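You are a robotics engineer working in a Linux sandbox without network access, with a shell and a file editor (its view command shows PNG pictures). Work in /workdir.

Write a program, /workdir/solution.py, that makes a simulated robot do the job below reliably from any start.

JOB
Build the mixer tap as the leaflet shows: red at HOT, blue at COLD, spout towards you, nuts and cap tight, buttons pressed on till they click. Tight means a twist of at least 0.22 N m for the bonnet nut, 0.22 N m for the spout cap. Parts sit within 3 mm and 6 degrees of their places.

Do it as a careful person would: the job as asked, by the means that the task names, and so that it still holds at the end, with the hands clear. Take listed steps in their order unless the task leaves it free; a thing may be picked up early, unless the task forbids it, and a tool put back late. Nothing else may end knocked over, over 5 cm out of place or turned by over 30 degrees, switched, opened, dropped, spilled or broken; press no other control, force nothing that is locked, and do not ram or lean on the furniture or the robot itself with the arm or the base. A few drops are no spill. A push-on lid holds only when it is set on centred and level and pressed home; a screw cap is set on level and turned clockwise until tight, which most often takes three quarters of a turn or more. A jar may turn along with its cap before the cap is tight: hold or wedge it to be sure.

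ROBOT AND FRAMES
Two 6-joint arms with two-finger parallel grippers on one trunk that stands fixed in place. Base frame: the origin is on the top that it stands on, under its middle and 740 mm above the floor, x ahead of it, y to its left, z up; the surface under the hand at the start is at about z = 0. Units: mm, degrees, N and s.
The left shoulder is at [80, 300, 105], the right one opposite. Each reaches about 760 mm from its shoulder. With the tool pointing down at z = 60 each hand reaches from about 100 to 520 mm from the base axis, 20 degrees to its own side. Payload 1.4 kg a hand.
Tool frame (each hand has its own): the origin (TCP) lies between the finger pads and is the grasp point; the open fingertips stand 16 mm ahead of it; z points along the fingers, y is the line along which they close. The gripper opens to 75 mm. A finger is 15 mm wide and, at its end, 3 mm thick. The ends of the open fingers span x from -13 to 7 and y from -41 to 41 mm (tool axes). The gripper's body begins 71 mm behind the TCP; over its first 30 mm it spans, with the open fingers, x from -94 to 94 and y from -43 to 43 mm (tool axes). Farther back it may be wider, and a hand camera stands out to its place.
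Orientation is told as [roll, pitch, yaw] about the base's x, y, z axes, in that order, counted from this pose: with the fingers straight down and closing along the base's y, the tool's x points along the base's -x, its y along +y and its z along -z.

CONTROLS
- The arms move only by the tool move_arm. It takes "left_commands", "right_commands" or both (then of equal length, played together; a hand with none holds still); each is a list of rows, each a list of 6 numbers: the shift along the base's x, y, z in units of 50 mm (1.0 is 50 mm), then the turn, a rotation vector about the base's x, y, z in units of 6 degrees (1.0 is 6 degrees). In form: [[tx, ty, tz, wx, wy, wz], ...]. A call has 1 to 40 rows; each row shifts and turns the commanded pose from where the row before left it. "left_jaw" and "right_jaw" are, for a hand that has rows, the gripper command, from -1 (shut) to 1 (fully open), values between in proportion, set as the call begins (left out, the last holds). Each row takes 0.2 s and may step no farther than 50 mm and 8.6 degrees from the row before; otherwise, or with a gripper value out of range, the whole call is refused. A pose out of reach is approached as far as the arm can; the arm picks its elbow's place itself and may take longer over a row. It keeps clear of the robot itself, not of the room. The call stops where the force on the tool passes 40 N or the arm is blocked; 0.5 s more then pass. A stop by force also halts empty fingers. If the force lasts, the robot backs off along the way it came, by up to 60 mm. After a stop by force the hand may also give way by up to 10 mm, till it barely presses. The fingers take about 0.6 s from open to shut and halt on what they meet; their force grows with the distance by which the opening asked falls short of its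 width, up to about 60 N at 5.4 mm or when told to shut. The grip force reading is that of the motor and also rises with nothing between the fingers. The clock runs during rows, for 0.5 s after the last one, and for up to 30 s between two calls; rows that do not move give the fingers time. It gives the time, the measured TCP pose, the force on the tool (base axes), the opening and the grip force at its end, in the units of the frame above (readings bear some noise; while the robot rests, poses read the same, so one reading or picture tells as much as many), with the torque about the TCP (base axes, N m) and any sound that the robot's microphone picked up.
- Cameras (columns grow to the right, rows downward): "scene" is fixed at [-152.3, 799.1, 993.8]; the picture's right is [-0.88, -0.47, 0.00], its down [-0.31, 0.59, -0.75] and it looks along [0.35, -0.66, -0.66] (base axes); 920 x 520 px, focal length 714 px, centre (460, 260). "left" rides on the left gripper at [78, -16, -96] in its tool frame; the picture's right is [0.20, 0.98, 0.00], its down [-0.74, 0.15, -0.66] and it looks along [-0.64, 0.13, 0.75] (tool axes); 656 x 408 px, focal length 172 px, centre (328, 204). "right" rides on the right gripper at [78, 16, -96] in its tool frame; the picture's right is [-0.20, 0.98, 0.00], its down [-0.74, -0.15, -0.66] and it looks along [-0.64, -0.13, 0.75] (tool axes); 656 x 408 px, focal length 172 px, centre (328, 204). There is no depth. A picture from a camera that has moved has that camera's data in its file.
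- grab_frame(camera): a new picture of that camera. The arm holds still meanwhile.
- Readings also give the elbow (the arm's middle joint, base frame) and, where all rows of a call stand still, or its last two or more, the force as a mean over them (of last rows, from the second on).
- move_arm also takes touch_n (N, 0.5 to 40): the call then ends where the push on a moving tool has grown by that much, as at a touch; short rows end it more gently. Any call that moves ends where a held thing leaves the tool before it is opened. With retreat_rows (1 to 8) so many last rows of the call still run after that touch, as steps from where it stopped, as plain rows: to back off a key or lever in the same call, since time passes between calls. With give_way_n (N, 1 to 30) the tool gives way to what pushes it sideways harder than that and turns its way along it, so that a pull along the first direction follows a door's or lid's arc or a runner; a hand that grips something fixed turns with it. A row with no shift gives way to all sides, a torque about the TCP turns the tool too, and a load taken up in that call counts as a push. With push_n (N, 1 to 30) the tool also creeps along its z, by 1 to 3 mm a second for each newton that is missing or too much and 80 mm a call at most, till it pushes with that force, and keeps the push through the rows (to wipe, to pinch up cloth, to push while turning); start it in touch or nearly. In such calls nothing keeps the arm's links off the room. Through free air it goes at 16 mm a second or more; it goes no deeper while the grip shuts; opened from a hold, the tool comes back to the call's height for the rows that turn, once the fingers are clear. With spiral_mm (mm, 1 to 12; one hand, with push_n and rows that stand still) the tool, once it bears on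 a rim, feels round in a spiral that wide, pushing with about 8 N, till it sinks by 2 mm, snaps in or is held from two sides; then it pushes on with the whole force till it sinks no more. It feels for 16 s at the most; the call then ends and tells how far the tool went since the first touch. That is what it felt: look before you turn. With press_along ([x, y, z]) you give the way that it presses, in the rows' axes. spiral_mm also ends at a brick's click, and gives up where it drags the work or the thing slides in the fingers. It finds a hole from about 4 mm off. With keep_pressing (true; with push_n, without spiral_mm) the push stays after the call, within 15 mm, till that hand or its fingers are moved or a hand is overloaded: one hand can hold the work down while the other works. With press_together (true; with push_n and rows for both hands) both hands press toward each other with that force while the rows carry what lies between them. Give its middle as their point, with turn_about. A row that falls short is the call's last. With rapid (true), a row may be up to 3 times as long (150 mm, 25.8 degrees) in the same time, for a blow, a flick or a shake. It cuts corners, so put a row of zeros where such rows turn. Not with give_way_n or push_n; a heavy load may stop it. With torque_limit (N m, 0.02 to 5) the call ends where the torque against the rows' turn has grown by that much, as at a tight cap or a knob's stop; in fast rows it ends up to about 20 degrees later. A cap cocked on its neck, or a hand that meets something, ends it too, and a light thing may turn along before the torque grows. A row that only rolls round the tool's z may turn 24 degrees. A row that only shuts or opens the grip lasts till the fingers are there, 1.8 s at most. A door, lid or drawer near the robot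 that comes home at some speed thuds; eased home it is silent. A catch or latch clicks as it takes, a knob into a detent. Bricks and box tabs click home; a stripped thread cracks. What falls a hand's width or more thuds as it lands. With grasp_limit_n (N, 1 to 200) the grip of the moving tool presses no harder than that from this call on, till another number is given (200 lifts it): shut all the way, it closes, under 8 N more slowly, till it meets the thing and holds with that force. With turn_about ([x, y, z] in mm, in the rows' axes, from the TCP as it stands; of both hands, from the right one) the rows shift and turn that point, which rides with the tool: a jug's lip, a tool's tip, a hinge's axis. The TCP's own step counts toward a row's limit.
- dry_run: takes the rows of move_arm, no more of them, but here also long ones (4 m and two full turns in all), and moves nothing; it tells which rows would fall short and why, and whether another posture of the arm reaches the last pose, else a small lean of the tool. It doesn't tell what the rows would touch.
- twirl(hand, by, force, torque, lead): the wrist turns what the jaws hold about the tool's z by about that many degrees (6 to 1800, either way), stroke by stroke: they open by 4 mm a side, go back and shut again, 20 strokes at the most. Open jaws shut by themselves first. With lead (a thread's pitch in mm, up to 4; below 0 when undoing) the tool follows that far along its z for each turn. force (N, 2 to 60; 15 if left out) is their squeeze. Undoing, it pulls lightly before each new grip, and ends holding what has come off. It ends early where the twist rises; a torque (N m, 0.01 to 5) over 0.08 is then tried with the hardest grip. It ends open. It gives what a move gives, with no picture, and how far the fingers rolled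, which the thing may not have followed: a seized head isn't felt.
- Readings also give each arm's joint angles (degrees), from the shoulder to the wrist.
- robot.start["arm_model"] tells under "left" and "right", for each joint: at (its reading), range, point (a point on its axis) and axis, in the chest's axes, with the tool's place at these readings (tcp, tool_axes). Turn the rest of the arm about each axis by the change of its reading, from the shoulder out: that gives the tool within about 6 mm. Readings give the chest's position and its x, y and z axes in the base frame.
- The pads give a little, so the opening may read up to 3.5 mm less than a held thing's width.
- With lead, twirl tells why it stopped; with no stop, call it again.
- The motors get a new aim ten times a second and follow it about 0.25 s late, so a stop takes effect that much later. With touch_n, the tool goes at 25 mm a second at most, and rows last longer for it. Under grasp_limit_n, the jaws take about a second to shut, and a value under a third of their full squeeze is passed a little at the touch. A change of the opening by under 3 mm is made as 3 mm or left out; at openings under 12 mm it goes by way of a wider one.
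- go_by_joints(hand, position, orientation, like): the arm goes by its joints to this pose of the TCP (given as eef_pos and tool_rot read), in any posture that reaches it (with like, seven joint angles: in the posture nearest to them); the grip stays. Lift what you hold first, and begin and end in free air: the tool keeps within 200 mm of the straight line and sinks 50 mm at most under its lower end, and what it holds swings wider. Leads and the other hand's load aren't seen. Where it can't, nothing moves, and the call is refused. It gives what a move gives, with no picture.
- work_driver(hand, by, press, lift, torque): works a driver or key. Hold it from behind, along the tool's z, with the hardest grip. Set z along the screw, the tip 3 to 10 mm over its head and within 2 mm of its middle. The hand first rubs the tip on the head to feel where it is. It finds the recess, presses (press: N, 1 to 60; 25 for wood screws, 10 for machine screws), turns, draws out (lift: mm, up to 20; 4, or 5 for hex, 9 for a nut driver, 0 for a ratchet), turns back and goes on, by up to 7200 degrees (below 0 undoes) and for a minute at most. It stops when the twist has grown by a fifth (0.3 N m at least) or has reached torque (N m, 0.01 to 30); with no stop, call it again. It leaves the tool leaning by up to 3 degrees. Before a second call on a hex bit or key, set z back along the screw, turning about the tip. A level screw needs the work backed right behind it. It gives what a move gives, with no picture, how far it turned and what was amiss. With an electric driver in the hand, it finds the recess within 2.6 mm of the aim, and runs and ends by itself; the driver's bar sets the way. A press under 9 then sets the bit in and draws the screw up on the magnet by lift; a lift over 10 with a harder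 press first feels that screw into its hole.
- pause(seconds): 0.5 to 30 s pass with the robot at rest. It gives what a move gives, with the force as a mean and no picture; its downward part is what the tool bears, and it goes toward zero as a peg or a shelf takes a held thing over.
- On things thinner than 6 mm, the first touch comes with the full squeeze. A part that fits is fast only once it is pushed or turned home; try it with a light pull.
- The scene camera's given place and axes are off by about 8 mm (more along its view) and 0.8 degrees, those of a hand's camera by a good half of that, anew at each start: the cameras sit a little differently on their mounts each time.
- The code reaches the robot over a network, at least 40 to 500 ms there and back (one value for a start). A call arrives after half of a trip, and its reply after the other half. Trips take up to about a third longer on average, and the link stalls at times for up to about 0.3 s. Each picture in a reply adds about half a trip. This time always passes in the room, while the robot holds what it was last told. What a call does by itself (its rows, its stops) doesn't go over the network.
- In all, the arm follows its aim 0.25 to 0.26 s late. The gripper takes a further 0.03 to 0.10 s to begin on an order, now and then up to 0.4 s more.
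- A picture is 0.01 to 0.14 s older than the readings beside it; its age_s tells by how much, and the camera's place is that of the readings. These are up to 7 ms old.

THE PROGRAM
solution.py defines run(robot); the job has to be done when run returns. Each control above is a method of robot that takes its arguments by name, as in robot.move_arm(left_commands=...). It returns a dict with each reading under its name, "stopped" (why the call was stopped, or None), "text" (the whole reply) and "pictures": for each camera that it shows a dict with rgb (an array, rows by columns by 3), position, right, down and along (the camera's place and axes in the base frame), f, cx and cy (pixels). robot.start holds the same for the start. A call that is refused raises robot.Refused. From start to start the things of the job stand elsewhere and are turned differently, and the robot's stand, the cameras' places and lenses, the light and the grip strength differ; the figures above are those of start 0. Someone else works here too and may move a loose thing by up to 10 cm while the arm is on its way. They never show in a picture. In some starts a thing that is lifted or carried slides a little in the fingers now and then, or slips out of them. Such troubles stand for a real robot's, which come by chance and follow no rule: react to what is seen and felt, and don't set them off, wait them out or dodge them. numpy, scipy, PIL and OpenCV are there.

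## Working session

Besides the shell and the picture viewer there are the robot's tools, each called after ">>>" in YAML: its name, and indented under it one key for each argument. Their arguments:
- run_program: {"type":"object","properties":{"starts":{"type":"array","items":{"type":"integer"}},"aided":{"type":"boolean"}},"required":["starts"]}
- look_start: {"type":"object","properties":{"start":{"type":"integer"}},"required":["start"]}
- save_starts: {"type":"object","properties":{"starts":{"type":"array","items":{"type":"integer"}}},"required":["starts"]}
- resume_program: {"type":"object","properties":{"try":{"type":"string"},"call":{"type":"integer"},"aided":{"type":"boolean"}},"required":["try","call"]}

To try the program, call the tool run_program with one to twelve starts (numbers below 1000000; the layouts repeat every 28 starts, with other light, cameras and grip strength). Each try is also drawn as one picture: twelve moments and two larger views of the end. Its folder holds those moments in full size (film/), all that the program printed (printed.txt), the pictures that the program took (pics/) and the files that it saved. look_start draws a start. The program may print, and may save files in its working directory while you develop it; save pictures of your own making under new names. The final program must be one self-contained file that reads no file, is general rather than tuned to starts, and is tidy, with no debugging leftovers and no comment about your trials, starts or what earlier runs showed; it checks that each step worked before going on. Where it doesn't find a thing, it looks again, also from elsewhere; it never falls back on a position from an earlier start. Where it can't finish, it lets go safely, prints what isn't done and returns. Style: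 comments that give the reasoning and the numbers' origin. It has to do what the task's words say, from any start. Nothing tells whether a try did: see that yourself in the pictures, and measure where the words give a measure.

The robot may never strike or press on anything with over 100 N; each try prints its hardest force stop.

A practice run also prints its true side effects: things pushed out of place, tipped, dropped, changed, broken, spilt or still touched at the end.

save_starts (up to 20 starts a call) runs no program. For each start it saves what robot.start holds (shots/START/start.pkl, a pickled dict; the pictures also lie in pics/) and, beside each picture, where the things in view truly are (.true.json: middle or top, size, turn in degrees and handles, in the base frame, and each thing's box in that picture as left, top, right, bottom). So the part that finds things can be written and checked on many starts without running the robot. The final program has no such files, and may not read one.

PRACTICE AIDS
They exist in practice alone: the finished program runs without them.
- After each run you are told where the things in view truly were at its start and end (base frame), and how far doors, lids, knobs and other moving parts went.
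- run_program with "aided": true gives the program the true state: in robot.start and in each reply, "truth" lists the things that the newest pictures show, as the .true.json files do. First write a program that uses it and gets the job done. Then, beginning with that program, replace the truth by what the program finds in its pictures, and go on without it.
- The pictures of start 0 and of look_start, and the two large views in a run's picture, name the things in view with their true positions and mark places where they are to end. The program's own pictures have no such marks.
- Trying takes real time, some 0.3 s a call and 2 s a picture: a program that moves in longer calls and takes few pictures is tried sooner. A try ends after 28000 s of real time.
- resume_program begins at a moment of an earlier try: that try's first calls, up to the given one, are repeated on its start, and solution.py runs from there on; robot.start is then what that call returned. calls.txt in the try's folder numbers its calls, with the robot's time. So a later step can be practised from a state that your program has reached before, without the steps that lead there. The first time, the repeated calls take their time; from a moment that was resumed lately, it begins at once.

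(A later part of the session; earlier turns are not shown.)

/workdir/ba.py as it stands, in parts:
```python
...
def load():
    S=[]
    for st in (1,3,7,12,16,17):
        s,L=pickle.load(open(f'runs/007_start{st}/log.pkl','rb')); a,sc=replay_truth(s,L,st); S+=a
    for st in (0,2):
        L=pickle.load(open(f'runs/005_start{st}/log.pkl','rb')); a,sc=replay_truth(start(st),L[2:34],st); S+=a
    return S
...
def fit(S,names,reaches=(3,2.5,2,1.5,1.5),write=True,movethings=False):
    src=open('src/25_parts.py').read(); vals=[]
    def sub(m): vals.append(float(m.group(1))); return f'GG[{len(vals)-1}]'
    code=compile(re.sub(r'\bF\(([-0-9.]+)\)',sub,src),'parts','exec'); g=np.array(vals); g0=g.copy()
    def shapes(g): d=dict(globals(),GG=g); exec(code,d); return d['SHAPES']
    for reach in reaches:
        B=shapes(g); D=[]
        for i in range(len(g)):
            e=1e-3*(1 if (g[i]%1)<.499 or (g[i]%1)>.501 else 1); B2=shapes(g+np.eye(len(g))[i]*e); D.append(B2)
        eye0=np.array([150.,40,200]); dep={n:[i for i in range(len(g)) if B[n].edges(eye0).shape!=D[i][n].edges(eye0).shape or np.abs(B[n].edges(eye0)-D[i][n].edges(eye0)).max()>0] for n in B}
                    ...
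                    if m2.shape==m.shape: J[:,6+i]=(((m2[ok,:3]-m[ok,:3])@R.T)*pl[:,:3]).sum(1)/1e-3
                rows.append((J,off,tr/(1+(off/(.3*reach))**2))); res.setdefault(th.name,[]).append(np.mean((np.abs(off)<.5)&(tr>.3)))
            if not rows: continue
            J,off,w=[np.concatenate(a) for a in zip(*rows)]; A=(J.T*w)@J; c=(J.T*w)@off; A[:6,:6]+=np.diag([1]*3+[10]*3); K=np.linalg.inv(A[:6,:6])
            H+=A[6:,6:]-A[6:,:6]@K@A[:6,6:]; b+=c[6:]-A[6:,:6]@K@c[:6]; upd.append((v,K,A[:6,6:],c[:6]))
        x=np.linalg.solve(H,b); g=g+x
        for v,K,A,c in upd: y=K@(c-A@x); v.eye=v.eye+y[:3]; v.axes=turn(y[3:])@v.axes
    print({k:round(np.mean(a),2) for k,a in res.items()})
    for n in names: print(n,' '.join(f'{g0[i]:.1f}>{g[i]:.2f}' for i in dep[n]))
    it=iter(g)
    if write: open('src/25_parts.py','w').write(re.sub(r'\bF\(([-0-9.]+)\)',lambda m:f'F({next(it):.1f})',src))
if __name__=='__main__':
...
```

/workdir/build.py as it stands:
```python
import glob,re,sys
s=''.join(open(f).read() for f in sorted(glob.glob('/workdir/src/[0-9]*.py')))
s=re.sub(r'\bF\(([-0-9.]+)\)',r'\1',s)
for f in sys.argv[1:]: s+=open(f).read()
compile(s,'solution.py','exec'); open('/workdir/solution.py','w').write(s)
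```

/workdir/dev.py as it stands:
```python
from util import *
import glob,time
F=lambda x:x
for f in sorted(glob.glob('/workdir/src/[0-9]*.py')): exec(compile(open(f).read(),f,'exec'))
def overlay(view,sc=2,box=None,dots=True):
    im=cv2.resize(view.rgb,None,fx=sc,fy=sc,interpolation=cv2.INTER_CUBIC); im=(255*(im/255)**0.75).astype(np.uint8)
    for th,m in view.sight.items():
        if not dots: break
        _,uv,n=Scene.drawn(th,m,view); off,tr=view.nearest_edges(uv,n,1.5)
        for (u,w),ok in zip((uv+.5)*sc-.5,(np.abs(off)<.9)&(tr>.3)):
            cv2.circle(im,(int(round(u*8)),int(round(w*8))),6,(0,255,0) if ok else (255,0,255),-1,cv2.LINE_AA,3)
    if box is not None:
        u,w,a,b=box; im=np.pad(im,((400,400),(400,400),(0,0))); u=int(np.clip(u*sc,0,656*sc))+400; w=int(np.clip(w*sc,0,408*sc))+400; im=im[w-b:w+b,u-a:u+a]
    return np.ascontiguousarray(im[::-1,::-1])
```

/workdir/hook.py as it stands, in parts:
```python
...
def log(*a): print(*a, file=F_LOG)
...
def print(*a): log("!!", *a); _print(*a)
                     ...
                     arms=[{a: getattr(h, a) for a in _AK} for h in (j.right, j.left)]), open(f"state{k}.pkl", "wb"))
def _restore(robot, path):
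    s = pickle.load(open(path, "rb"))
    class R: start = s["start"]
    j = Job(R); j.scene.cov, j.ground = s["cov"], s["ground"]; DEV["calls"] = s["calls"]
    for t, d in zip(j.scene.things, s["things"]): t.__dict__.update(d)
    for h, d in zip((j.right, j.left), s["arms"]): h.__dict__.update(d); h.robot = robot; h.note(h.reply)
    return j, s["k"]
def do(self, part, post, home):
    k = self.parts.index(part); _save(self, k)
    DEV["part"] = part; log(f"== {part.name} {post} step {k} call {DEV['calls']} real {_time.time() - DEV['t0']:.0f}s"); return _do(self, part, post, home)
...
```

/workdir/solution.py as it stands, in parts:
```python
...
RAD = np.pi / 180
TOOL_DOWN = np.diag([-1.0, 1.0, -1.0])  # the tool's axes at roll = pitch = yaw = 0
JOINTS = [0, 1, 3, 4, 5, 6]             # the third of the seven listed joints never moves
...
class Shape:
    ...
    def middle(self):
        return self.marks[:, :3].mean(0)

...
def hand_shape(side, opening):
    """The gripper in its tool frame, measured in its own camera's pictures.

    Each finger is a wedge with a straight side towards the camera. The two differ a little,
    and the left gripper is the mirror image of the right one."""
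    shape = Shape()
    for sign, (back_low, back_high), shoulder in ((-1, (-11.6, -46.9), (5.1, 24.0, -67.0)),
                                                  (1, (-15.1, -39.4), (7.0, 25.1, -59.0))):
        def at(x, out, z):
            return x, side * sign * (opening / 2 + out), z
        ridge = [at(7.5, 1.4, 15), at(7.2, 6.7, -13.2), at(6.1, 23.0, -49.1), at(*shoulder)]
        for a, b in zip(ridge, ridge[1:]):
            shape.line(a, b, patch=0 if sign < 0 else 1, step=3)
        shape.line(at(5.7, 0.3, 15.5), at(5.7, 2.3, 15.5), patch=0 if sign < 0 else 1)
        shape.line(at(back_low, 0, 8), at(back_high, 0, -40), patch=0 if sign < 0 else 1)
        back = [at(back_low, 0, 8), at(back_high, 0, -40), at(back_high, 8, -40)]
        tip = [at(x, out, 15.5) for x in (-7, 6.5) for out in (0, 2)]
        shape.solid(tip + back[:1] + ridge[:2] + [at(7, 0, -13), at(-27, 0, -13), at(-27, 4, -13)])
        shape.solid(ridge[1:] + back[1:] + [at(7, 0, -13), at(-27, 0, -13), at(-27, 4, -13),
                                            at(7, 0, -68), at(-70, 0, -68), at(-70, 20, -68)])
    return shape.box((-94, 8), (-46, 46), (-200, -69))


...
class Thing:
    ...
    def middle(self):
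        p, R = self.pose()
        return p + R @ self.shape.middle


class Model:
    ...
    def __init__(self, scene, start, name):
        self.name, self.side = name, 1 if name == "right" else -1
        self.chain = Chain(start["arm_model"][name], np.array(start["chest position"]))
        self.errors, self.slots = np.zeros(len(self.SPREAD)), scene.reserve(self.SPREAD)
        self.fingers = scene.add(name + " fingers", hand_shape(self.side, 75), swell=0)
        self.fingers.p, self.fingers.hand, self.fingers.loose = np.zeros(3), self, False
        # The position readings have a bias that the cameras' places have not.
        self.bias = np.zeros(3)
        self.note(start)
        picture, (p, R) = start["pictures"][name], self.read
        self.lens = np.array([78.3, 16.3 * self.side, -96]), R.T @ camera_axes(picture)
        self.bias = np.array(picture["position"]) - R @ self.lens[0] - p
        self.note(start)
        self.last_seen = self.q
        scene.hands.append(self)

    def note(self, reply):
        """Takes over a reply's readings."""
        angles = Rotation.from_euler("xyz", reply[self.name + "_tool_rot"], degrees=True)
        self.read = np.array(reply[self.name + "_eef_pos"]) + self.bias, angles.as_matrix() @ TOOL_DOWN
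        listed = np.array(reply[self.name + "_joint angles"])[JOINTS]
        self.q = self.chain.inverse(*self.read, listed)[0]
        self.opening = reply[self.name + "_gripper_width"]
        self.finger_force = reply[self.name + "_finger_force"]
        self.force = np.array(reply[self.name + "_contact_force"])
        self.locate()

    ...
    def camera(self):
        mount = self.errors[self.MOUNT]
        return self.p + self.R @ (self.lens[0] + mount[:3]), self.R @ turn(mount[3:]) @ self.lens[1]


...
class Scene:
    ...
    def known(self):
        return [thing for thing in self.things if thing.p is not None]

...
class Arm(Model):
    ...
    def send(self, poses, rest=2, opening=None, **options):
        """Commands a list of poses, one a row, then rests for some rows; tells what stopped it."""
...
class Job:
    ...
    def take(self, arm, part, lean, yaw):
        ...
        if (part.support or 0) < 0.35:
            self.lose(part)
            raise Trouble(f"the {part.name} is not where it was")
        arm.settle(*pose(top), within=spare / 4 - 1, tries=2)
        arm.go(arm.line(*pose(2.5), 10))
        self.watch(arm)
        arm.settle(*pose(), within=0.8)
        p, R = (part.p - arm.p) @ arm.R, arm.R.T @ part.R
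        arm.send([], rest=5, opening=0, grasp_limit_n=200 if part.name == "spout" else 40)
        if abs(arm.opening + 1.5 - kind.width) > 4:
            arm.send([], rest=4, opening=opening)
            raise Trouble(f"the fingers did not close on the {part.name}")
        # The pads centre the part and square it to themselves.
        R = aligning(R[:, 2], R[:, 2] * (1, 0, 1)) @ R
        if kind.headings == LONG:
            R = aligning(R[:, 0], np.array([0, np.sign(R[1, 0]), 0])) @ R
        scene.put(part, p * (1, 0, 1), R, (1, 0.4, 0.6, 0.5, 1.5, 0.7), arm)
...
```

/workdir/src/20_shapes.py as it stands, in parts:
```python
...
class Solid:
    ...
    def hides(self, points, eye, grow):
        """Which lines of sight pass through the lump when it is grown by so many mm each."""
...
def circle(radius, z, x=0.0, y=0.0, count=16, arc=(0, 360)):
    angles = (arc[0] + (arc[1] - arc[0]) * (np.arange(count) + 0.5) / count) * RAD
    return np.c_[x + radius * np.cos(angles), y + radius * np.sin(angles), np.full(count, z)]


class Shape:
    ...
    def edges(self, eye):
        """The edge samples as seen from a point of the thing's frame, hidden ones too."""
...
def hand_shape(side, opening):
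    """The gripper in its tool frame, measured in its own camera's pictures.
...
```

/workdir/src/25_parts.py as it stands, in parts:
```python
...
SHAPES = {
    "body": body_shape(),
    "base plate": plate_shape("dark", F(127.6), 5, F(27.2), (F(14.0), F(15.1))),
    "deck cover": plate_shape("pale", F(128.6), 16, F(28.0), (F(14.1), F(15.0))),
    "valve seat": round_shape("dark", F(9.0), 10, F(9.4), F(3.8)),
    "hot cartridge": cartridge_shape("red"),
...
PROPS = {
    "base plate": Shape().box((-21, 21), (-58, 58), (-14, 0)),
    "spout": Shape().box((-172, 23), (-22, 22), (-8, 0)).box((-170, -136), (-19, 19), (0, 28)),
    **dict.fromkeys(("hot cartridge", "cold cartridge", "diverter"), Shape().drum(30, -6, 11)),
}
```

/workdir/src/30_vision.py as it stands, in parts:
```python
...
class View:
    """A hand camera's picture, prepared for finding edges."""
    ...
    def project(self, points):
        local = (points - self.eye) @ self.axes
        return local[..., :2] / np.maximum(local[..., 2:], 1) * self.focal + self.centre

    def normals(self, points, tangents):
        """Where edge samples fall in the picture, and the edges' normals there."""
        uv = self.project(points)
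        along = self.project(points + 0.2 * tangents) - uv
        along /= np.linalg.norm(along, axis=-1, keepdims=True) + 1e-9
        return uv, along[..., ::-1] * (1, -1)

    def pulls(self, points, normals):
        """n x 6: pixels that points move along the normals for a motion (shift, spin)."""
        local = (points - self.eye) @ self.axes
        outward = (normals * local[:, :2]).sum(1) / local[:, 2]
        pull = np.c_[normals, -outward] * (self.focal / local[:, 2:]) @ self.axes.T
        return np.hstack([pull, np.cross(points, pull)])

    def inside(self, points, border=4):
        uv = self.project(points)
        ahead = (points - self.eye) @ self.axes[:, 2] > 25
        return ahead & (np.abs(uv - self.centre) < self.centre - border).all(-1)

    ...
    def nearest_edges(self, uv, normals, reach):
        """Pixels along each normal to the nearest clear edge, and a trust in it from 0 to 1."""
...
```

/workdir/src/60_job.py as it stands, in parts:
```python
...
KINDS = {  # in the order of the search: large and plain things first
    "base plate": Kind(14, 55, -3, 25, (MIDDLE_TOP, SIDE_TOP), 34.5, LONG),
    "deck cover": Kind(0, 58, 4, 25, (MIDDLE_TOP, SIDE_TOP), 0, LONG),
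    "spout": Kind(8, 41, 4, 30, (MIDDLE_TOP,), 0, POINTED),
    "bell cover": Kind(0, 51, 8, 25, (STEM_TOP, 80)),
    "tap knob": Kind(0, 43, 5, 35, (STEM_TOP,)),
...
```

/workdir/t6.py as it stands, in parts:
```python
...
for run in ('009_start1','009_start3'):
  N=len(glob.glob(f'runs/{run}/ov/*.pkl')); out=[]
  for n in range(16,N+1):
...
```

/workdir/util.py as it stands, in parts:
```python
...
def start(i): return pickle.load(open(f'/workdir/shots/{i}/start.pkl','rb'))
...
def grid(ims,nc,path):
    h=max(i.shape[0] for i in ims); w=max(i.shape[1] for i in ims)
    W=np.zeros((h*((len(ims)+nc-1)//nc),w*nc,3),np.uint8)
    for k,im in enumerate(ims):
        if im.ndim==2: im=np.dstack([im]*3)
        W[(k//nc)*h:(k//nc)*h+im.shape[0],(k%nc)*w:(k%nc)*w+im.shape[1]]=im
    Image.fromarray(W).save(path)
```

```bash
cd /workdir && export OMP_NUM_THREADS=1 && cat >> dev.py <<'E'
class _FH:
    lens=(np.zeros(3),np.eye(3)); q=None; opening=75
    class chain:
        inverse=staticmethod(lambda *a:(None,))
def view_of(d):
    A=d['axes']; v=View(_FH,dict(rgb=d['rgb'],f=d['focal'],cx=d['centre'][0]+.5,cy=d['centre'][1]+.5,position=d['eye'],right=A[:,0],down=A[:,1],along=A[:,2]))
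    v.eye,v.axes=d['eye'],A; return v
E
cat > fit2.py <<'E'
# fit2.py runs(comma) write? names... : refits F() values from close-up ov pickles, each sighting free in x,y
from dev import *
import re,sys
runs=sys.argv[1].split(','); write=sys.argv[2]=='1'; names=sys.argv[3:]
S=[]
for run in runs:
    last={}
    for f in sorted(glob.glob(f'runs/{run}/ov/*.pkl'),key=lambda f:int(f.split('/')[-1][:-4]))[15:]:
        d=pickle.load(open(f,'rb')); v=None
        for t in d['things']:
            if t[0] in names and t[4] is not None and not t[3] and t[1][2]<16 and np.linalg.norm(t[1]-d['eye'])<210 and t[5]>.3:
                k=(t[0],tuple(np.round(t[1][:2]/20)))
                if k in last and np.linalg.norm(last[k]-d['eye'])<8: continue
                last[k]=d['eye']; v=v or view_of(d); p=t[1].copy(); p[2]=KINDS[t[0]].stands
                S.append([v,t[0],p,t[2],t[4],[(o[0],o[1],o[2]) for o in d['things'] if o is not t and o[0] in SHAPES and np.linalg.norm(o[1]-p)<200],d['tool'],d['opening'],1 if d.get('hand','right')=='right' else -1])
src=open('src/25_parts.py').read(); vals=[]
def sub(m): vals.append(float(m.group(1))); return f'GG[{len(vals)-1}]'
code=compile(re.sub(r'\bF\(([-0-9.]+)\)',sub,src),'parts','exec'); g=np.array(vals); g0=g.copy()
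def shapes(g): d=dict(globals(),GG=g); exec(code,d); return d['SHAPES']
eye0=np.array([150.,40,200]); dep=None
for reach in (3,2.5,2,1.5,1.5):
    B=shapes(g); D={i:shapes(g+np.eye(len(g))[i]*(1e-3 if abs(g[i]%1-.4995)>.001 else -1e-3)) for i in (range(len(g)) if dep is None else sum(dep.values(),[]))}
    dep=dep or {n:[i for i in D if B[n].edges(eye0).shape!=D[i][n].edges(eye0).shape or np.abs(B[n].edges(eye0)-D[i][n].edges(eye0)).max()>0] for n in names}
    H=np.eye(len(g))*2; b=np.zeros(len(g)); upd=[]; res={}
    for s in S:
        v,n,p,R,old,oth,tool,op,side=s; eye=(v.eye-p)@R; m=B[n].edges(eye); P=m[:,:3]@R.T+p; ok=v.inside(P)
        for sh,q,Q in [(B[n],p,R),(hand_shape(side,round(op)),*tool)]+[(B[o[0]],o[1],o[2]) for o in oth]:
            for so in sh.solids: ok&=~so.hides((P-q)@Q,(v.eye-q)@Q,np.full(len(m),-.6 if sh is B[n] else .7))
        if n in PROPS: ok&=m[:,2]>11
        if ok.sum()<12: continue
        P=P[ok]; uv,nn=v.normals(P,m[ok,3:6]@R.T); off,tr=v.nearest_edges(uv,nn,reach); pl=v.pulls(P,nn); J=np.zeros((len(P),2+len(g))); J[:,:2]=pl[:,:2]
        for i in dep[n]:
            m2=D[i][n].edges(eye)
            if m2.shape==m.shape: J[:,2+i]=(((m2[ok,:3]-m[ok,:3])@R.T)*pl[:,:3]).sum(1)/1e-3
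        w=tr/(1+(off/(.3*reach))**2); A=(J.T*w)@J; c=(J.T*w)@off; A[:2,:2]+=np.eye(2)*5; K=np.linalg.inv(A[:2,:2])
        H+=A[2:,2:]-A[2:,:2]@K@A[:2,2:]; b+=c[2:]-A[2:,:2]@K@c[:2]; upd.append((s,K,A[:2,2:],c[:2])); res.setdefault(n,[]).append(np.mean((np.abs(off)<.5)&(tr>.3)))
    x=np.linalg.solve(H,b); g=g+x
    for s,K,A,c in upd: s[2]=s[2]+np.r_[K@(c-A@x),0]
for n in res: print(n,len(res[n]),round(np.mean(res[n]),2),' '.join(f'{g0[i]:.1f}>{g[i]:.2f}' for i in dep[n]))
it=iter(g)
if write: open('src/25_parts.py','w').write(re.sub(r'\bF\(([-0-9.]+)\)',lambda m:f'F({next(it):.1f})',src))
ims=[]; B=shapes(g)
for n in names:
  for s in sorted([s for s in S if s[1]==n],key=lambda s:np.linalg.norm(s[2]-s[0].eye))[:6:3]:
    v,n,p,R=s[:4]; m=B[n].edges((v.eye-p)@R); ok=np.ones(len(m),bool)
    for so in B[n].solids: ok&=~so.hides(m[:,:3],(v.eye-p)@R,np.full(len(m),-.6))
    uv=v.project(m[ok,:3]@R.T+p); c=(uv.min(0)+uv.max(0))/2; size=265; k=size/(1.15*np.ptp(uv,axis=0).max()+8)
    M=np.array([[-k,0,size/2+k*c[0]],[0,-k,size/2+k*c[1]]]); im=(255*(cv2.warpAffine(v.rgb,M,(size,size),flags=cv2.INTER_CUBIC)/255)**.7).astype(np.uint8)
    for q in uv@M[:,:2].T+M[:,2]: cv2.circle(im,tuple(np.round(q*8).astype(int)),9,(0,255,0),-1,cv2.LINE_AA,3)
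    ims.append(im)
grid(ims,6,'v/a.png')
E
python3 fit2.py 009_start1,009_start3 0 "valve seat" "bonnet nut" "bell cover" "tap knob" "hot button" "bearing ring" "spout cap" "diverter" "hot cartridge"
```

```text
diverter 20 0.78 7.5>7.50 7.5>7.50
bell cover 32 0.7 25.8>25.98 21.3>21.13 7.1>7.44
hot button 22 0.82 9.9>9.98 8.6>8.98 7.2>7.06 9.7>9.75
valve seat 23 0.76 9.0>9.19 9.4>9.42 3.8>3.99
bearing ring 25 0.71 20.3>20.42 20.6>20.58 13.9>13.97
hot cartridge 4 0.73 9.5>9.50 27.6>27.49 9.3>9.19 4.7>4.80 5.0>5.03 65.1>65.36
tap knob 14 0.51 20.7>20.71 19.8>19.54 5.4>5.67
bonnet nut 13 0.8 18.6>19.27 18.5>18.53 5.1>5.75
spout cap 1 0.18 19.8>18.93 18.0>17.77
```

View /workdir/v/a.png

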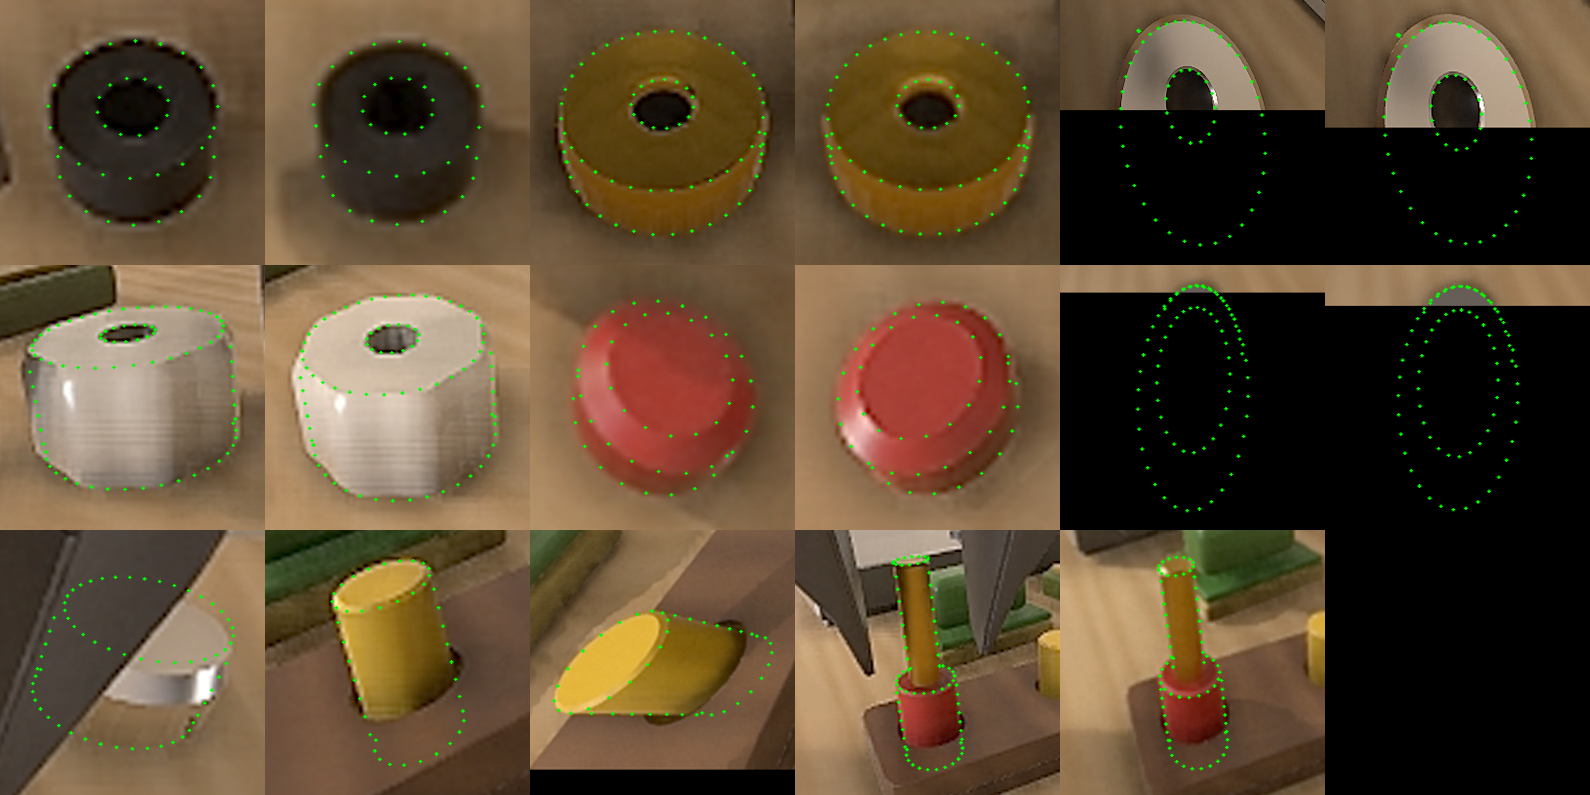

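```bash
cd /workdir && export OMP_NUM_THREADS=1 && python3 fit2.py 009_start1,009_start3 1 "valve seat" "bonnet nut" "bell cover" "tap knob" "hot button" "bearing ring" >/dev/null; python3 build.py hook.py
```

```text
(no output)
```

>>> run_program:
  starts: [1,3,12,17]

```text
start 1: the program crashed; ended at 1 s after 1 calls; force stops 0; side effects: none; picture: runs/010_start1/film.png
truly, at the start (base frame, mm): base plate middle [318.0, 114.0, 17.0], turned 0.0 degrees; deck cover middle [315.0, 19.0, 8.0], turned 8.0 degrees; valve seat middle [172.0, -108.0, 5.0], turned -110.0 degrees; hot cartridge middle [211.0, 229.0, 39.0], turned -99.0 degrees; bell cover middle [426.0, -231.0, 17.0], turned -81.0 degrees; tap knob middle [393.0, 181.0, 12.0], turned -92.0 degrees; bearing ring middle [157.0, -196.0, 4.0], turned -58.0 degrees; valve seat middle [233.0, -123.0, 5.0], turned -88.0 degrees; cold cartridge middle [309.0, 214.0, 39.0], turned -99.0 degrees; bell cover middle [420.0, -318.0, 17.0], turned -82.0 degrees; tap knob middle [525.0, 136.0, 12.0], turned -109.0 degrees; bearing ring middle [179.0, -360.0, 4.0], turned -92.0 degrees; spout middle [423.0, -414.0, 40.0], turned -80.0 degrees; bonnet nut middle [447.0, -79.0, 7.0], turned -121.0 degrees; hot button middle [238.0, -170.0, 6.0], turned -89.0 degrees; bonnet nut middle [414.0, -154.0, 7.0], turned -65.0 degrees
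truly, at the end (base frame, mm): base plate middle [318.0, 114.0, 17.0], turned 0.0 degrees; deck cover middle [315.0, 19.0, 8.0], turned 8.0 degrees; valve seat middle [172.0, -108.0, 5.0], turned -110.0 degrees; hot cartridge middle [211.0, 229.0, 39.0], turned -99.0 degrees; bell cover middle [426.0, -231.0, 17.0], turned -81.0 degrees; tap knob middle [393.0, 181.0, 12.0], turned -92.0 degrees; bearing ring middle [157.0, -196.0, 4.0], turned -58.0 degrees; valve seat middle [233.0, -123.0, 5.0], turned -88.0 degrees; cold cartridge middle [309.0, 214.0, 39.0], turned -99.0 degrees; bell cover middle [420.0, -318.0, 17.0], turned -82.0 degrees; tap knob middle [525.0, 136.0, 12.0], turned -109.0 degrees; bearing ring middle [179.0, -360.0, 4.0], turned -92.0 degrees; spout middle [423.0, -414.0, 40.0], turned -80.0 degrees; bonnet nut middle [447.0, -79.0, 7.0], turned -121.0 degrees; hot button middle [238.0, -170.0, 6.0], turned -89.0 degrees; bonnet nut middle [414.0, -154.0, 7.0], turned -65.0 degrees
Traceback (most recent call last):
  File "solution.py", line 1614, in run
    if "arm_model" in robot.start and robot.start.get("t", 0) < 1: _run(robot)
                                                                   ~~~~^^^^^^^
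  File "solution.py", line 1552, in run
    Job(robot).build()
    ~~~~~~~~~~~~~~~~^^
  File "solution.py", line 1545, in build
    self.survey()
    ~~~~~~~~~~~^^
  File "solution.py", line 1205, in survey
    arm.go(arm.line(np.r_[arm.p[:2] - (15, 0), 150], attitude(0, 8), 30), rest=0)
    ~~~~~~^^^^^^^^^^^^^^^^^^^^^^^^^^^^^^^^^^^^^^^^^^^^^^^^^^^^^^^^^^^^^^^^^^^^^^^
  File "solution.py", line 1037, in go
    stopped = self.follow(poses, **options)
  File "solution.py", line 1033, in follow
    return self.send(orders, rest, **options)
           ~~~~~~~~~^^^^^^^^^^^^^^^^^^^^^^^^^
  File "solution.py", line 1012, in send
    reply = self.call("move_arm", **{self.name + "_commands": rows[first:first + 40]}, **options)
  File "solution.py", line 1580, in call
    log(f"  {r['t']:.0f} #{DEV['calls']} {self.name[0]} {_who()} {len(k.get(self.name + '_commands', []))}", o or "", "tcp", _rel(self.p), "F", self.force, f"w {self.opening} g {self.finger_force}", *(["foot", _rel(self.load.pose()[0])] if self.load else []), *[e[:330] for e in extra])
    ~~~^^^^^^^^^^^^^^^^^^^^^^^^^^^^^^^^^^^^^^^^^^^^^^^^^^^^^^^^^^^^^^^^^^^^^^^^^^^^^^^^^^^^^^^^^^^^^^^^^^^^^^^^^^^^^^^^^^^^^^^^^^^^^^^^^^^^^^^^^^^^^^^^^^^^^^^^^^^^^^^^^^^^^^^^^^^^^^^^^^^^^^^^^^^^^^^^^^^^^^^^^^^^^^^^^^^^^^^^^^^^^^^^^^^^^^^^^^^^^^^^^^^^^^^^^^^^^^^^^^^^^^^^^^^^^^^^^^^^^^^
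  File "solution.py", line 1559, in log
    def log(*a): print(*a, file=F_LOG)
                 ~~~~~^^^^^^^^^^^^^^^^
TypeError: print() got an unexpected keyword argument 'file'

During handling of the above exception, another exception occurred:

Traceback (most recent call last):
  File "solution.py", line 1619, in run
    except Exception: log(_tb.format_exc())
                      ~~~^^^^^^^^^^^^^^^^^^
  File "solution.py", line 1559, in log
    def log(*a): print(*a, file=F_LOG)
                 ~~~~~^^^^^^^^^^^^^^^^
TypeError: print() got an unexpected keyword argument 'file'

start 3: the program crashed; ended at 1 s after 1 calls; force stops 0; side effects: none; picture: runs/010_start3/film.png
truly, at the start (base frame, mm): base plate middle [339.0, 107.0, 17.0], turned 0.0 degrees; deck cover middle [282.0, 23.0, 8.0], turned 5.0 degrees; valve seat middle [175.0, -45.0, 5.0], turned -88.0 degrees; hot cartridge middle [213.0, 229.0, 39.0], turned -96.0 degrees; bell cover middle [423.0, -228.0, 17.0], turned -88.0 degrees; tap knob middle [378.0, 180.0, 12.0], turned -93.0 degrees; bearing ring middle [158.0, -227.0, 4.0], turned -98.0 degrees; valve seat middle [247.0, -109.0, 5.0], turned -89.0 degrees; cold cartridge middle [312.0, 219.0, 39.0], turned -96.0 degrees; bell cover middle [417.0, -300.0, 17.0], turned -84.0 degrees; tap knob middle [595.0, 165.0, 12.0], turned -65.0 degrees; bearing ring middle [224.0, -315.0, 4.0], turned -117.0 degrees; diverter middle [262.0, 224.0, 21.0], turned -96.0 degrees; spout middle [387.0, -383.0, 40.0], turned -92.0 degrees; bonnet nut middle [453.0, -65.0, 7.0], turned -113.0 degrees; hot button middle [208.0, -130.0, 6.0], turned -65.0 degrees
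truly, at the end (base frame, mm): base plate middle [339.0, 107.0, 17.0], turned 0.0 degrees; deck cover middle [282.0, 23.0, 8.0], turned 5.0 degrees; valve seat middle [175.0, -45.0, 5.0], turned -88.0 degrees; hot cartridge middle [213.0, 229.0, 39.0], turned -96.0 degrees; bell cover middle [423.0, -228.0, 17.0], turned -88.0 degrees; tap knob middle [378.0, 180.0, 12.0], turned -93.0 degrees; bearing ring middle [158.0, -227.0, 4.0], turned -98.0 degrees; valve seat middle [247.0, -109.0, 5.0], turned -89.0 degrees; cold cartridge middle [312.0, 219.0, 39.0], turned -96.0 degrees; bell cover middle [417.0, -300.0, 17.0], turned -84.0 degrees; tap knob middle [595.0, 165.0, 12.0], turned -65.0 degrees; bearing ring middle [224.0, -315.0, 4.0], turned -117.0 degrees; diverter middle [262.0, 224.0, 21.0], turned -96.0 degrees; spout middle [387.0, -383.0, 40.0], turned -92.0 degrees; bonnet nut middle [453.0, -65.0, 7.0], turned -113.0 degrees; hot button middle [208.0, -130.0, 6.0], turned -65.0 degrees
Traceback (most recent call last):
  File "solution.py", line 1614, in run
    if "arm_model" in robot.start and robot.start.get("t", 0) < 1: _run(robot)
                                                                   ~~~~^^^^^^^
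  File "solution.py", line 1552, in run
    Job(robot).build()
    ~~~~~~~~~~~~~~~~^^
  File "solution.py", line 1545, in build
    self.survey()
    ~~~~~~~~~~~^^
  File "solution.py", line 1205, in survey
    arm.go(arm.line(np.r_[arm.p[:2] - (15, 0), 150], attitude(0, 8), 30), rest=0)
    ~~~~~~^^^^^^^^^^^^^^^^^^^^^^^^^^^^^^^^^^^^^^^^^^^^^^^^^^^^^^^^^^^^^^^^^^^^^^^
  File "solution.py", line 1037, in go
    stopped = self.follow(poses, **options)
  File "solution.py", line 1033, in follow
    return self.send(orders, rest, **options)
           ~~~~~~~~~^^^^^^^^^^^^^^^^^^^^^^^^^
  File "solution.py", line 1012, in send
    reply = self.call("move_arm", **{self.name + "_commands": rows[first:first + 40]}, **options)
  File "solution.py", line 1580, in call
    log(f"  {r['t']:.0f} #{DEV['calls']} {self.name[0]} {_who()} {len(k.get(self.name + '_commands', []))}", o or "", "tcp", _rel(self.p), "F", self.force, f"w {self.opening} g {self.finger_force}", *(["foot", _rel(self.load.pose()[0])] if self.load else []), *[e[:330] for e in extra])
    ~~~^^^^^^^^^^^^^^^^^^^^^^^^^^^^^^^^^^^^^^^^^^^^^^^^^^^^^^^^^^^^^^^^^^^^^^^^^^^^^^^^^^^^^^^^^^^^^^^^^^^^^^^^^^^^^^^^^^^^^^^^^^^^^^^^^^^^^^^^^^^^^^^^^^^^^^^^^^^^^^^^^^^^^^^^^^^^^^^^^^^^^^^^^^^^^^^^^^^^^^^^^^^^^^^^^^^^^^^^^^^^^^^^^^^^^^^^^^^^^^^^^^^^^^^^^^^^^^^^^^^^^^^^^^^^^^^^^^^^^^^
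  File "solution.py", line 1559, in log
    def log(*a): print(*a, file=F_LOG)
                 ~~~~~^^^^^^^^^^^^^^^^
TypeError: print() got an unexpected keyword argument 'file'

During handling of the above exception, another exception occurred:

Traceback (most recent call last):
  File "solution.py", line 1619, in run
    except Exception: log(_tb.format_exc())
                      ~~~^^^^^^^^^^^^^^^^^^
  File "solution.py", line 1559, in log
    def log(*a): print(*a, file=F_LOG)
                 ~~~~~^^^^^^^^^^^^^^^^
TypeError: print() got an unexpected keyword argument 'file'

start 12: the program crashed; ended at 1 s after 1 calls; force stops 0; side effects: none; picture: runs/010_start12/film.png
truly, at the start (base frame, mm): base plate middle [343.0, 113.0, 17.0], turned 0.0 degrees; deck cover middle [338.0, 23.0, 8.0], turned 3.0 degrees; valve seat middle [187.0, -94.0, 5.0], turned -66.0 degrees; hot cartridge middle [205.0, 182.0, 39.0], turned -79.0 degrees; bell cover middle [424.0, -214.0, 17.0], turned -73.0 degrees; tap knob middle [376.0, 194.0, 12.0], turned -90.0 degrees; bearing ring middle [171.0, -269.0, 4.0], turned -100.0 degrees; valve seat middle [183.0, -178.0, 5.0], turned -85.0 degrees; cold cartridge middle [303.0, 201.0, 39.0], turned -79.0 degrees; bell cover middle [418.0, -312.0, 17.0], turned -95.0 degrees; tap knob middle [549.0, 163.0, 12.0], turned -86.0 degrees; bearing ring middle [205.0, -350.0, 4.0], turned -84.0 degrees; diverter middle [254.0, 192.0, 21.0], turned -79.0 degrees; spout middle [468.0, -411.0, 40.0], turned -100.0 degrees; bonnet nut middle [435.0, -58.0, 7.0], turned -100.0 degrees; hot button middle [233.0, -90.0, 6.0], turned -97.0 degrees
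truly, at the end (base frame, mm): base plate middle [343.0, 113.0, 17.0], turned 0.0 degrees; deck cover middle [338.0, 23.0, 8.0], turned 3.0 degrees; valve seat middle [187.0, -94.0, 5.0], turned -66.0 degrees; hot cartridge middle [205.0, 182.0, 39.0], turned -79.0 degrees; bell cover middle [424.0, -214.0, 17.0], turned -73.0 degrees; tap knob middle [376.0, 194.0, 12.0], turned -90.0 degrees; bearing ring middle [171.0, -269.0, 4.0], turned -100.0 degrees; valve seat middle [183.0, -178.0, 5.0], turned -85.0 degrees; cold cartridge middle [303.0, 201.0, 39.0], turned -79.0 degrees; bell cover middle [418.0, -312.0, 17.0], turned -95.0 degrees; tap knob middle [549.0, 163.0, 12.0], turned -86.0 degrees; bearing ring middle [205.0, -350.0, 4.0], turned -84.0 degrees; diverter middle [254.0, 192.0, 21.0], turned -79.0 degrees; spout middle [468.0, -411.0, 40.0], turned -100.0 degrees; bonnet nut middle [435.0, -58.0, 7.0], turned -100.0 degrees; hot button middle [233.0, -90.0, 6.0], turned -97.0 degrees
Traceback (most recent call last):
  File "solution.py", line 1614, in run
    if "arm_model" in robot.start and robot.start.get("t", 0) < 1: _run(robot)
                                                                   ~~~~^^^^^^^
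  File "solution.py", line 1552, in run
    Job(robot).build()
    ~~~~~~~~~~~~~~~~^^
  File "solution.py", line 1545, in build
    self.survey()
    ~~~~~~~~~~~^^
  File "solution.py", line 1205, in survey
    arm.go(arm.line(np.r_[arm.p[:2] - (15, 0), 150], attitude(0, 8), 30), rest=0)
    ~~~~~~^^^^^^^^^^^^^^^^^^^^^^^^^^^^^^^^^^^^^^^^^^^^^^^^^^^^^^^^^^^^^^^^^^^^^^^
  File "solution.py", line 1037, in go
    stopped = self.follow(poses, **options)
  File "solution.py", line 1033, in follow
    return self.send(orders, rest, **options)
           ~~~~~~~~~^^^^^^^^^^^^^^^^^^^^^^^^^
  File "solution.py", line 1012, in send
    reply = self.call("move_arm", **{self.name + "_commands": rows[first:first + 40]}, **options)
  File "solution.py", line 1580, in call
    log(f"  {r['t']:.0f} #{DEV['calls']} {self.name[0]} {_who()} {len(k.get(self.name + '_commands', []))}", o or "", "tcp", _rel(self.p), "F", self.force, f"w {self.opening} g {self.finger_force}", *(["foot", _rel(self.load.pose()[0])] if self.load else []), *[e[:330] for e in extra])
    ~~~^^^^^^^^^^^^^^^^^^^^^^^^^^^^^^^^^^^^^^^^^^^^^^^^^^^^^^^^^^^^^^^^^^^^^^^^^^^^^^^^^^^^^^^^^^^^^^^^^^^^^^^^^^^^^^^^^^^^^^^^^^^^^^^^^^^^^^^^^^^^^^^^^^^^^^^^^^^^^^^^^^^^^^^^^^^^^^^^^^^^^^^^^^^^^^^^^^^^^^^^^^^^^^^^^^^^^^^^^^^^^^^^^^^^^^^^^^^^^^^^^^^^^^^^^^^^^^^^^^^^^^^^^^^^^^^^^^^^^^^
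  File "solution.py", line 1559, in log
    def log(*a): print(*a, file=F_LOG)
                 ~~~~~^^^^^^^^^^^^^^^^
TypeError: print() got an unexpected keyword argument 'file'

During handling of the above exception, another exception occurred:

Traceback (most recent call last):
  File "solution.py", line 1619, in run
    except Exception: log(_tb.format_exc())
                      ~~~^^^^^^^^^^^^^^^^^^
  File "solution.py", line 1559, in log
    def log(*a): print(*a, file=F_LOG)
                 ~~~~~^^^^^^^^^^^^^^^^
TypeError: print() got an unexpected keyword argument 'file'

start 17: the program crashed; ended at 1 s after 1 calls; force stops 0; side effects: none; picture: runs/010_start17/film.png
truly, at the start (base frame, mm): base plate middle [343.0, 113.0, 17.0], turned 0.0 degrees; deck cover middle [306.0, 36.0, 8.0], turned 1.0 degrees; valve seat middle [155.0, -153.0, 5.0], turned -88.0 degrees; hot cartridge middle [236.0, 181.0, 39.0], turned -80.0 degrees; bell cover middle [450.0, -234.0, 17.0], turned -81.0 degrees; tap knob middle [402.0, 212.0, 12.0], turned -86.0 degrees; bearing ring middle [171.0, -206.0, 4.0], turned -108.0 degrees; valve seat middle [248.0, -104.0, 5.0], turned -75.0 degrees; cold cartridge middle [334.0, 198.0, 39.0], turned -80.0 degrees; bell cover middle [438.0, -310.0, 17.0], turned -90.0 degrees; tap knob middle [533.0, 173.0, 12.0], turned -69.0 degrees; bearing ring middle [234.0, -322.0, 4.0], turned -88.0 degrees; diverter middle [285.0, 190.0, 21.0], turned -80.0 degrees; spout middle [394.0, -407.0, 40.0], turned -72.0 degrees; bonnet nut middle [427.0, -69.0, 7.0], turned -99.0 degrees; hot button middle [251.0, -256.0, 6.0], turned -82.0 degrees
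truly, at the end (base frame, mm): base plate middle [343.0, 113.0, 17.0], turned 0.0 degrees; deck cover middle [306.0, 36.0, 8.0], turned 1.0 degrees; valve seat middle [155.0, -153.0, 5.0], turned -88.0 degrees; hot cartridge middle [236.0, 181.0, 39.0], turned -80.0 degrees; bell cover middle [450.0, -234.0, 17.0], turned -81.0 degrees; tap knob middle [402.0, 212.0, 12.0], turned -86.0 degrees; bearing ring middle [171.0, -206.0, 4.0], turned -108.0 degrees; valve seat middle [248.0, -104.0, 5.0], turned -75.0 degrees; cold cartridge middle [334.0, 198.0, 39.0], turned -80.0 degrees; bell cover middle [438.0, -310.0, 17.0], turned -90.0 degrees; tap knob middle [533.0, 173.0, 12.0], turned -69.0 degrees; bearing ring middle [234.0, -322.0, 4.0], turned -88.0 degrees; diverter middle [285.0, 190.0, 21.0], turned -80.0 degrees; spout middle [394.0, -407.0, 40.0], turned -72.0 degrees; bonnet nut middle [427.0, -69.0, 7.0], turned -99.0 degrees; hot button middle [251.0, -256.0, 6.0], turned -82.0 degrees
Traceback (most recent call last):
  File "solution.py", line 1614, in run
    if "arm_model" in robot.start and robot.start.get("t", 0) < 1: _run(robot)
                                                                   ~~~~^^^^^^^
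  File "solution.py", line 1552, in run
    Job(robot).build()
    ~~~~~~~~~~~~~~~~^^
  File "solution.py", line 1545, in build
    self.survey()
    ~~~~~~~~~~~^^
  File "solution.py", line 1205, in survey
    arm.go(arm.line(np.r_[arm.p[:2] - (15, 0), 150], attitude(0, 8), 30), rest=0)
    ~~~~~~^^^^^^^^^^^^^^^^^^^^^^^^^^^^^^^^^^^^^^^^^^^^^^^^^^^^^^^^^^^^^^^^^^^^^^^
  File "solution.py", line 1037, in go
    stopped = self.follow(poses, **options)
  File "solution.py", line 1033, in follow
    return self.send(orders, rest, **options)
           ~~~~~~~~~^^^^^^^^^^^^^^^^^^^^^^^^^
  File "solution.py", line 1012, in send
    reply = self.call("move_arm", **{self.name + "_commands": rows[first:first + 40]}, **options)
  File "solution.py", line 1580, in call
    log(f"  {r['t']:.0f} #{DEV['calls']} {self.name[0]} {_who()} {len(k.get(self.name + '_commands', []))}", o or "", "tcp", _rel(self.p), "F", self.force, f"w {self.opening} g {self.finger_force}", *(["foot", _rel(self.load.pose()[0])] if self.load else []), *[e[:330] for e in extra])
    ~~~^^^^^^^^^^^^^^^^^^^^^^^^^^^^^^^^^^^^^^^^^^^^^^^^^^^^^^^^^^^^^^^^^^^^^^^^^^^^^^^^^^^^^^^^^^^^^^^^^^^^^^^^^^^^^^^^^^^^^^^^^^^^^^^^^^^^^^^^^^^^^^^^^^^^^^^^^^^^^^^^^^^^^^^^^^^^^^^^^^^^^^^^^^^^^^^^^^^^^^^^^^^^^^^^^^^^^^^^^^^^^^^^^^^^^^^^^^^^^^^^^^^^^^^^^^^^^^^^^^^^^^^^^^^^^^^^^^^^^^^
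  File "solution.py", line 1559, in log
    def log(*a): print(*a, file=F_LOG)
                 ~~~~~^^^^^^^^^^^^^^^^
TypeError: print() got an unexpected keyword argument 'file'

During handling of the above exception, another exception occurred:

Traceback (most recent call last):
  File "solution.py", line 1619, in run
    except Exception: log(_tb.format_exc())
                      ~~~^^^^^^^^^^^^^^^^^^
  File "solution.py", line 1559, in log
    def log(*a): print(*a, file=F_LOG)
                 ~~~~~^^^^^^^^^^^^^^^^
TypeError: print() got an unexpected keyword argument 'file'
```

```bash
cd /workdir && export OMP_NUM_THREADS=1 && sed -i 's/^def log(\*a): print(\*a, file=F_LOG)/def log(*a): _print(*a, file=F_LOG)/' hook.py && python3 build.py hook.py && cat > smoke.py <<'E'
# runs solution.py against an ideal arm whose cameras draw the program's own belief; catches coding slips only
import sys,os,pickle,runpy,numpy as np,cv2,copy
from scipy.spatial.transform import Rotation as Ro
run,k=sys.argv[1],int(sys.argv[2]) if len(sys.argv)>2 else -1
os.makedirs('/tmp/smoke',exist_ok=True); os.chdir('/tmp/smoke')
G=runpy.run_path('/workdir/solution.py'); G=G['Arm'].send.__globals__
class Fake:
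    class Refused(Exception): pass
    def __init__(s,start,reply):
        s.start=start; s.r={a:copy.deepcopy(b) for a,b in reply.items() if a not in('pictures','arm_model')}; s.n=0; s.job=None
        s.ch={h:G['Chain'](start['arm_model'][h],np.array(start['chest position'])) for h in('left','right')}
    def pose(s,h): return np.array(s.r[h+'_eef_pos']),Ro.from_euler('xyz',s.r[h+'_tool_rot'],degrees=True).as_matrix()
    def move_arm(s,**a):
        s.r['text']='sound: click' if 'push_n' in a else ''; s.r['stopped']=None
        for h in('left','right'):
            if h+'_commands' not in a: continue
            assert 1<=len(a[h+'_commands'])<=40
            p,R=s.pose(h); q=np.array(s.r[h+'_joint angles'])
            for row in a[h+'_commands']:
                row=np.array(row,float); assert np.linalg.norm(row[:3])<=1 and np.linalg.norm(row[3:])*6<=8.6
                p=p+row[:3]*50; R=G['turn'](row[3:]*6)@R; q[G['JOINTS']]=s.ch[h].inverse(p,R@G['TOOL_DOWN'],q[G['JOINTS']])[0]; s.r['t']+=.2
            s.r[h+'_eef_pos']=list(p); s.r[h+'_tool_rot']=list(Ro.from_matrix(R).as_euler('xyz',degrees=True)); s.r[h+'_joint angles']=list(q)
            if h+'_jaw' in a:
                w=(a[h+'_jaw']+1)*37.5; s.r[h+'_finger_force']=0
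                if w==0 and a.get('grasp_limit_n',0)>20: w=G['KINDS'][G['DEV']['part'].name].width-1.5; s.r[h+'_finger_force']=38
                s.r[h+'_gripper_width']=w
        return copy.deepcopy(s.r)
    def twirl(s,**a): return dict(s.r,text='the twist at the wrist rose to the torque asked for')
    def pause(s,**a): return s.r
    def grab_frame(s,camera):
        s.n+=1
        if k<0 and s.n<=15: rgb=pickle.load(open(f'/workdir/runs/{run}/ov/{s.n}.pkl','rb'))['rgb']
        arm=getattr(G['DEV']['job'],camera); p,R=arm.read; A=R@arm.lens[1]
        if k>=0 or s.n>15:
            rgb=np.full((408,656,3),(160,120,80),np.uint8); eye,axes=arm.camera(); L=[]
            for t in G['DEV']['job'].scene.known():
                tp,tR=t.pose(); m=t.shape.edges((eye-tp)@tR)
                P=m[:,:3]@tR.T+tp+t.swell*(eye-t.middle()); T=m[:,3:6]@tR.T
                a,b=[((X-eye)@axes) for X in (P-2*T,P+2*T)]; n=np.cross(T,P-eye); n*=(np.linalg.norm(P-eye,axis=1)/np.linalg.norm(n,axis=1)*.02)[:,None]
                Q=np.stack([(X-eye)@axes for X in (P-2*T,P+2*T,P+2*T+n,P-2*T+n)],1); Q=Q[(Q[:,:,2]>25).all(1)]
                for quad in Q[...,:2]/Q[...,2:]*172+(327.5,203.5): cv2.fillConvexPoly(rgb,(quad*16).round().astype(np.int32),(60,45,30),cv2.LINE_AA,4)
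        return dict(pictures={camera:dict(rgb=rgb,position=list(p+R@arm.lens[0]),right=A[:,0],down=A[:,1],along=A[:,2],f=172.,cx=328.,cy=204.)})
if k<0:
    st=pickle.load(open(f"/workdir/shots/{int(run.split('start')[1])%28}/start.pkl",'rb')); G['run'](Fake(st,st))
else:
    S=pickle.load(open(f'/workdir/runs/{run}/state{k}.pkl','rb')); f=Fake(S['start'],S['arms'][0]['reply'])
    for a,b in S['arms'][1]['reply'].items():
        if a.startswith('left_'): f.r[a]=b
    j,k=G['_restore'](f,f'/workdir/runs/{run}/state{k}.pkl')
    for i in range(k,int(sys.argv[3]) if len(sys.argv)>3 else 19): j.do(j.parts[i],*G['LEAFLET'][i][1:])
os.system("grep -E '^(==|!!|Trace|END|  File|[A-Za-z]*Error|  PLAN)' log.txt | cut -c1-170")
E
time python3 smoke.py 009_start3
```

```text
== base plate 0.0 step 0 call 32 real 12s
  PLAN right base plate [333.4 108.5  14. ] [34.  10.   0.8 90.6]
== deck cover 0.0 step 1 call 71 real 14s
  PLAN right deck cover [277.1  24.   -0.4] [18.8  0.   5.8 90.6]
== valve seat 100.0 step 2 call 110 real 16s
  PLAN right valve seat [170.8 -45.    0.1] [ 7.9  0.  60.  45. ]
!! Trouble: the cold button is not where it was.
!! Trouble: the cold button is nowhere to be seen.
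!! Trouble: the cold button is nowhere to be seen.
!! Trouble: the cold button is nowhere to be seen.
!! Trouble: the cold button is nowhere to be seen.
Traceback (most recent call last):
  File "/workdir/solution.py", line 1614, in run
  File "/workdir/solution.py", line 1552, in run
  File "/workdir/solution.py", line 1547, in build
  File "/workdir/solution.py", line 1610, in do
  File "/workdir/solution.py", line 1542, in do
END real 43s [('base plate', array([-1.1, -0.2, 29.8])), ('deck cover', array([-0.5,  1.7, 29. ])), ('valve seat', array([-148.6,  145.7,    0.4])), ('valve seat', array(
Trouble: the cold button is not where it was.
Trouble: the cold button is nowhere to be seen.
Trouble: the cold button is nowhere to be seen.
Trouble: the cold button is nowhere to be seen.
Trouble: the cold button is nowhere to be seen.
real	0m43.291s
user	0m43.783s
sys	0m1.610s
```

```bash
cd /workdir && export OMP_NUM_THREADS=1 && python3 - <<'E'
s=open('smoke.py').read()
a=s.index("eye,axes=arm.camera(); L=[]"); b=s.index("        return dict(pictures")
s=s[:a]+"G['Scene'].support=lambda *a:.8\n"+s[b:]
open('smoke.py','w').write(s)
E
time python3 smoke.py 009_start3 | tail -32
```

```text
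== cold cartridge -100.0 step 5 call 185 real 17s
  PLAN right cold cartridge [305.5 220.5   6. ] [27.2 35.  60.   0. ]
== bonnet nut 100.0 step 6 call 210 real 19s
  PLAN right bonnet nut [ 447.8 -141.8   -0. ] [11.2  5.   0.  45. ]
== bonnet nut -100.0 step 7 call 260 real 21s
  PLAN right bonnet nut [449.9 -61.6   0.1] [10.3  0.  90.   0. ]
== bell cover 100.0 step 8 call 312 real 22s
  PLAN right bell cover [ 421.2 -226.2    0.1] [13.2  5.  75.  45. ]
== bell cover -100.0 step 9 call 351 real 24s
  PLAN right bell cover [ 416.6 -297.2    0.1] [  8.9   0.  -30.    0. ]
== tap knob 100.0 step 10 call 388 real 25s
  PLAN right tap knob [371.5 182.1   0.2] [23.5 30.  75.  45. ]
== tap knob -100.0 step 11 call 413 real 27s
  PLAN right tap knob [590.5 171.    0. ] None
  PLAN left tap knob [590.5 171.    0. ] [ 17.4  20.  -15.  -60. ]
  PLAN right tap knob [590.5 171.    0. ] None
  PLAN right tap knob [240.4  -0.8   0. ] [ 7.5  0.  60.   0. ]
== hot button 100.0 step 12 call 456 real 30s
  PLAN right hot button [ 204.6 -129.7   -0. ] [11.1  0.  75.  90. ]
== cold button -100.0 step 13 call 490 real 31s
  PLAN right cold button [ 234.  -207.9    0. ] [ 9.8  0.  75.   0. ]
== diverter 0.0 step 14 call 524 real 32s
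  PLAN right diverter [255.1 224.5   6. ] [26.2 25.  60.  30. ]
== bearing ring 0.0 step 15 call 551 real 34s
  PLAN right bearing ring [ 222.7 -314.6    0.1] [ 13.2   0.  -75.   30. ]
== spout 0.0 step 16 call 578 real 35s
  PLAN right spout [ 458.3 -382.8    7.8] [ 14.5   0.  -11.6  -9.4]
== bearing ring 0.0 step 17 call 603 real 36s
  PLAN right bearing ring [ 155.9 -228.    -0. ] [ 16.1   0.  -75.    0. ]
== spout cap 0.0 step 18 call 630 real 37s
  PLAN right spout cap [ 138.6 -390.7   -0.1] [10.8  0.  15.  30. ]
END real 38s [('base plate', array([-0. ,  0. , 30.6])), ('deck cover', array([ 1.4,  0.5, 29.3])), ('valve seat', array([ -0., 100.,  38.])), ('valve seat', array([   0.
real	0m38.818s
user	0m39.317s
sys	0m1.434s
```

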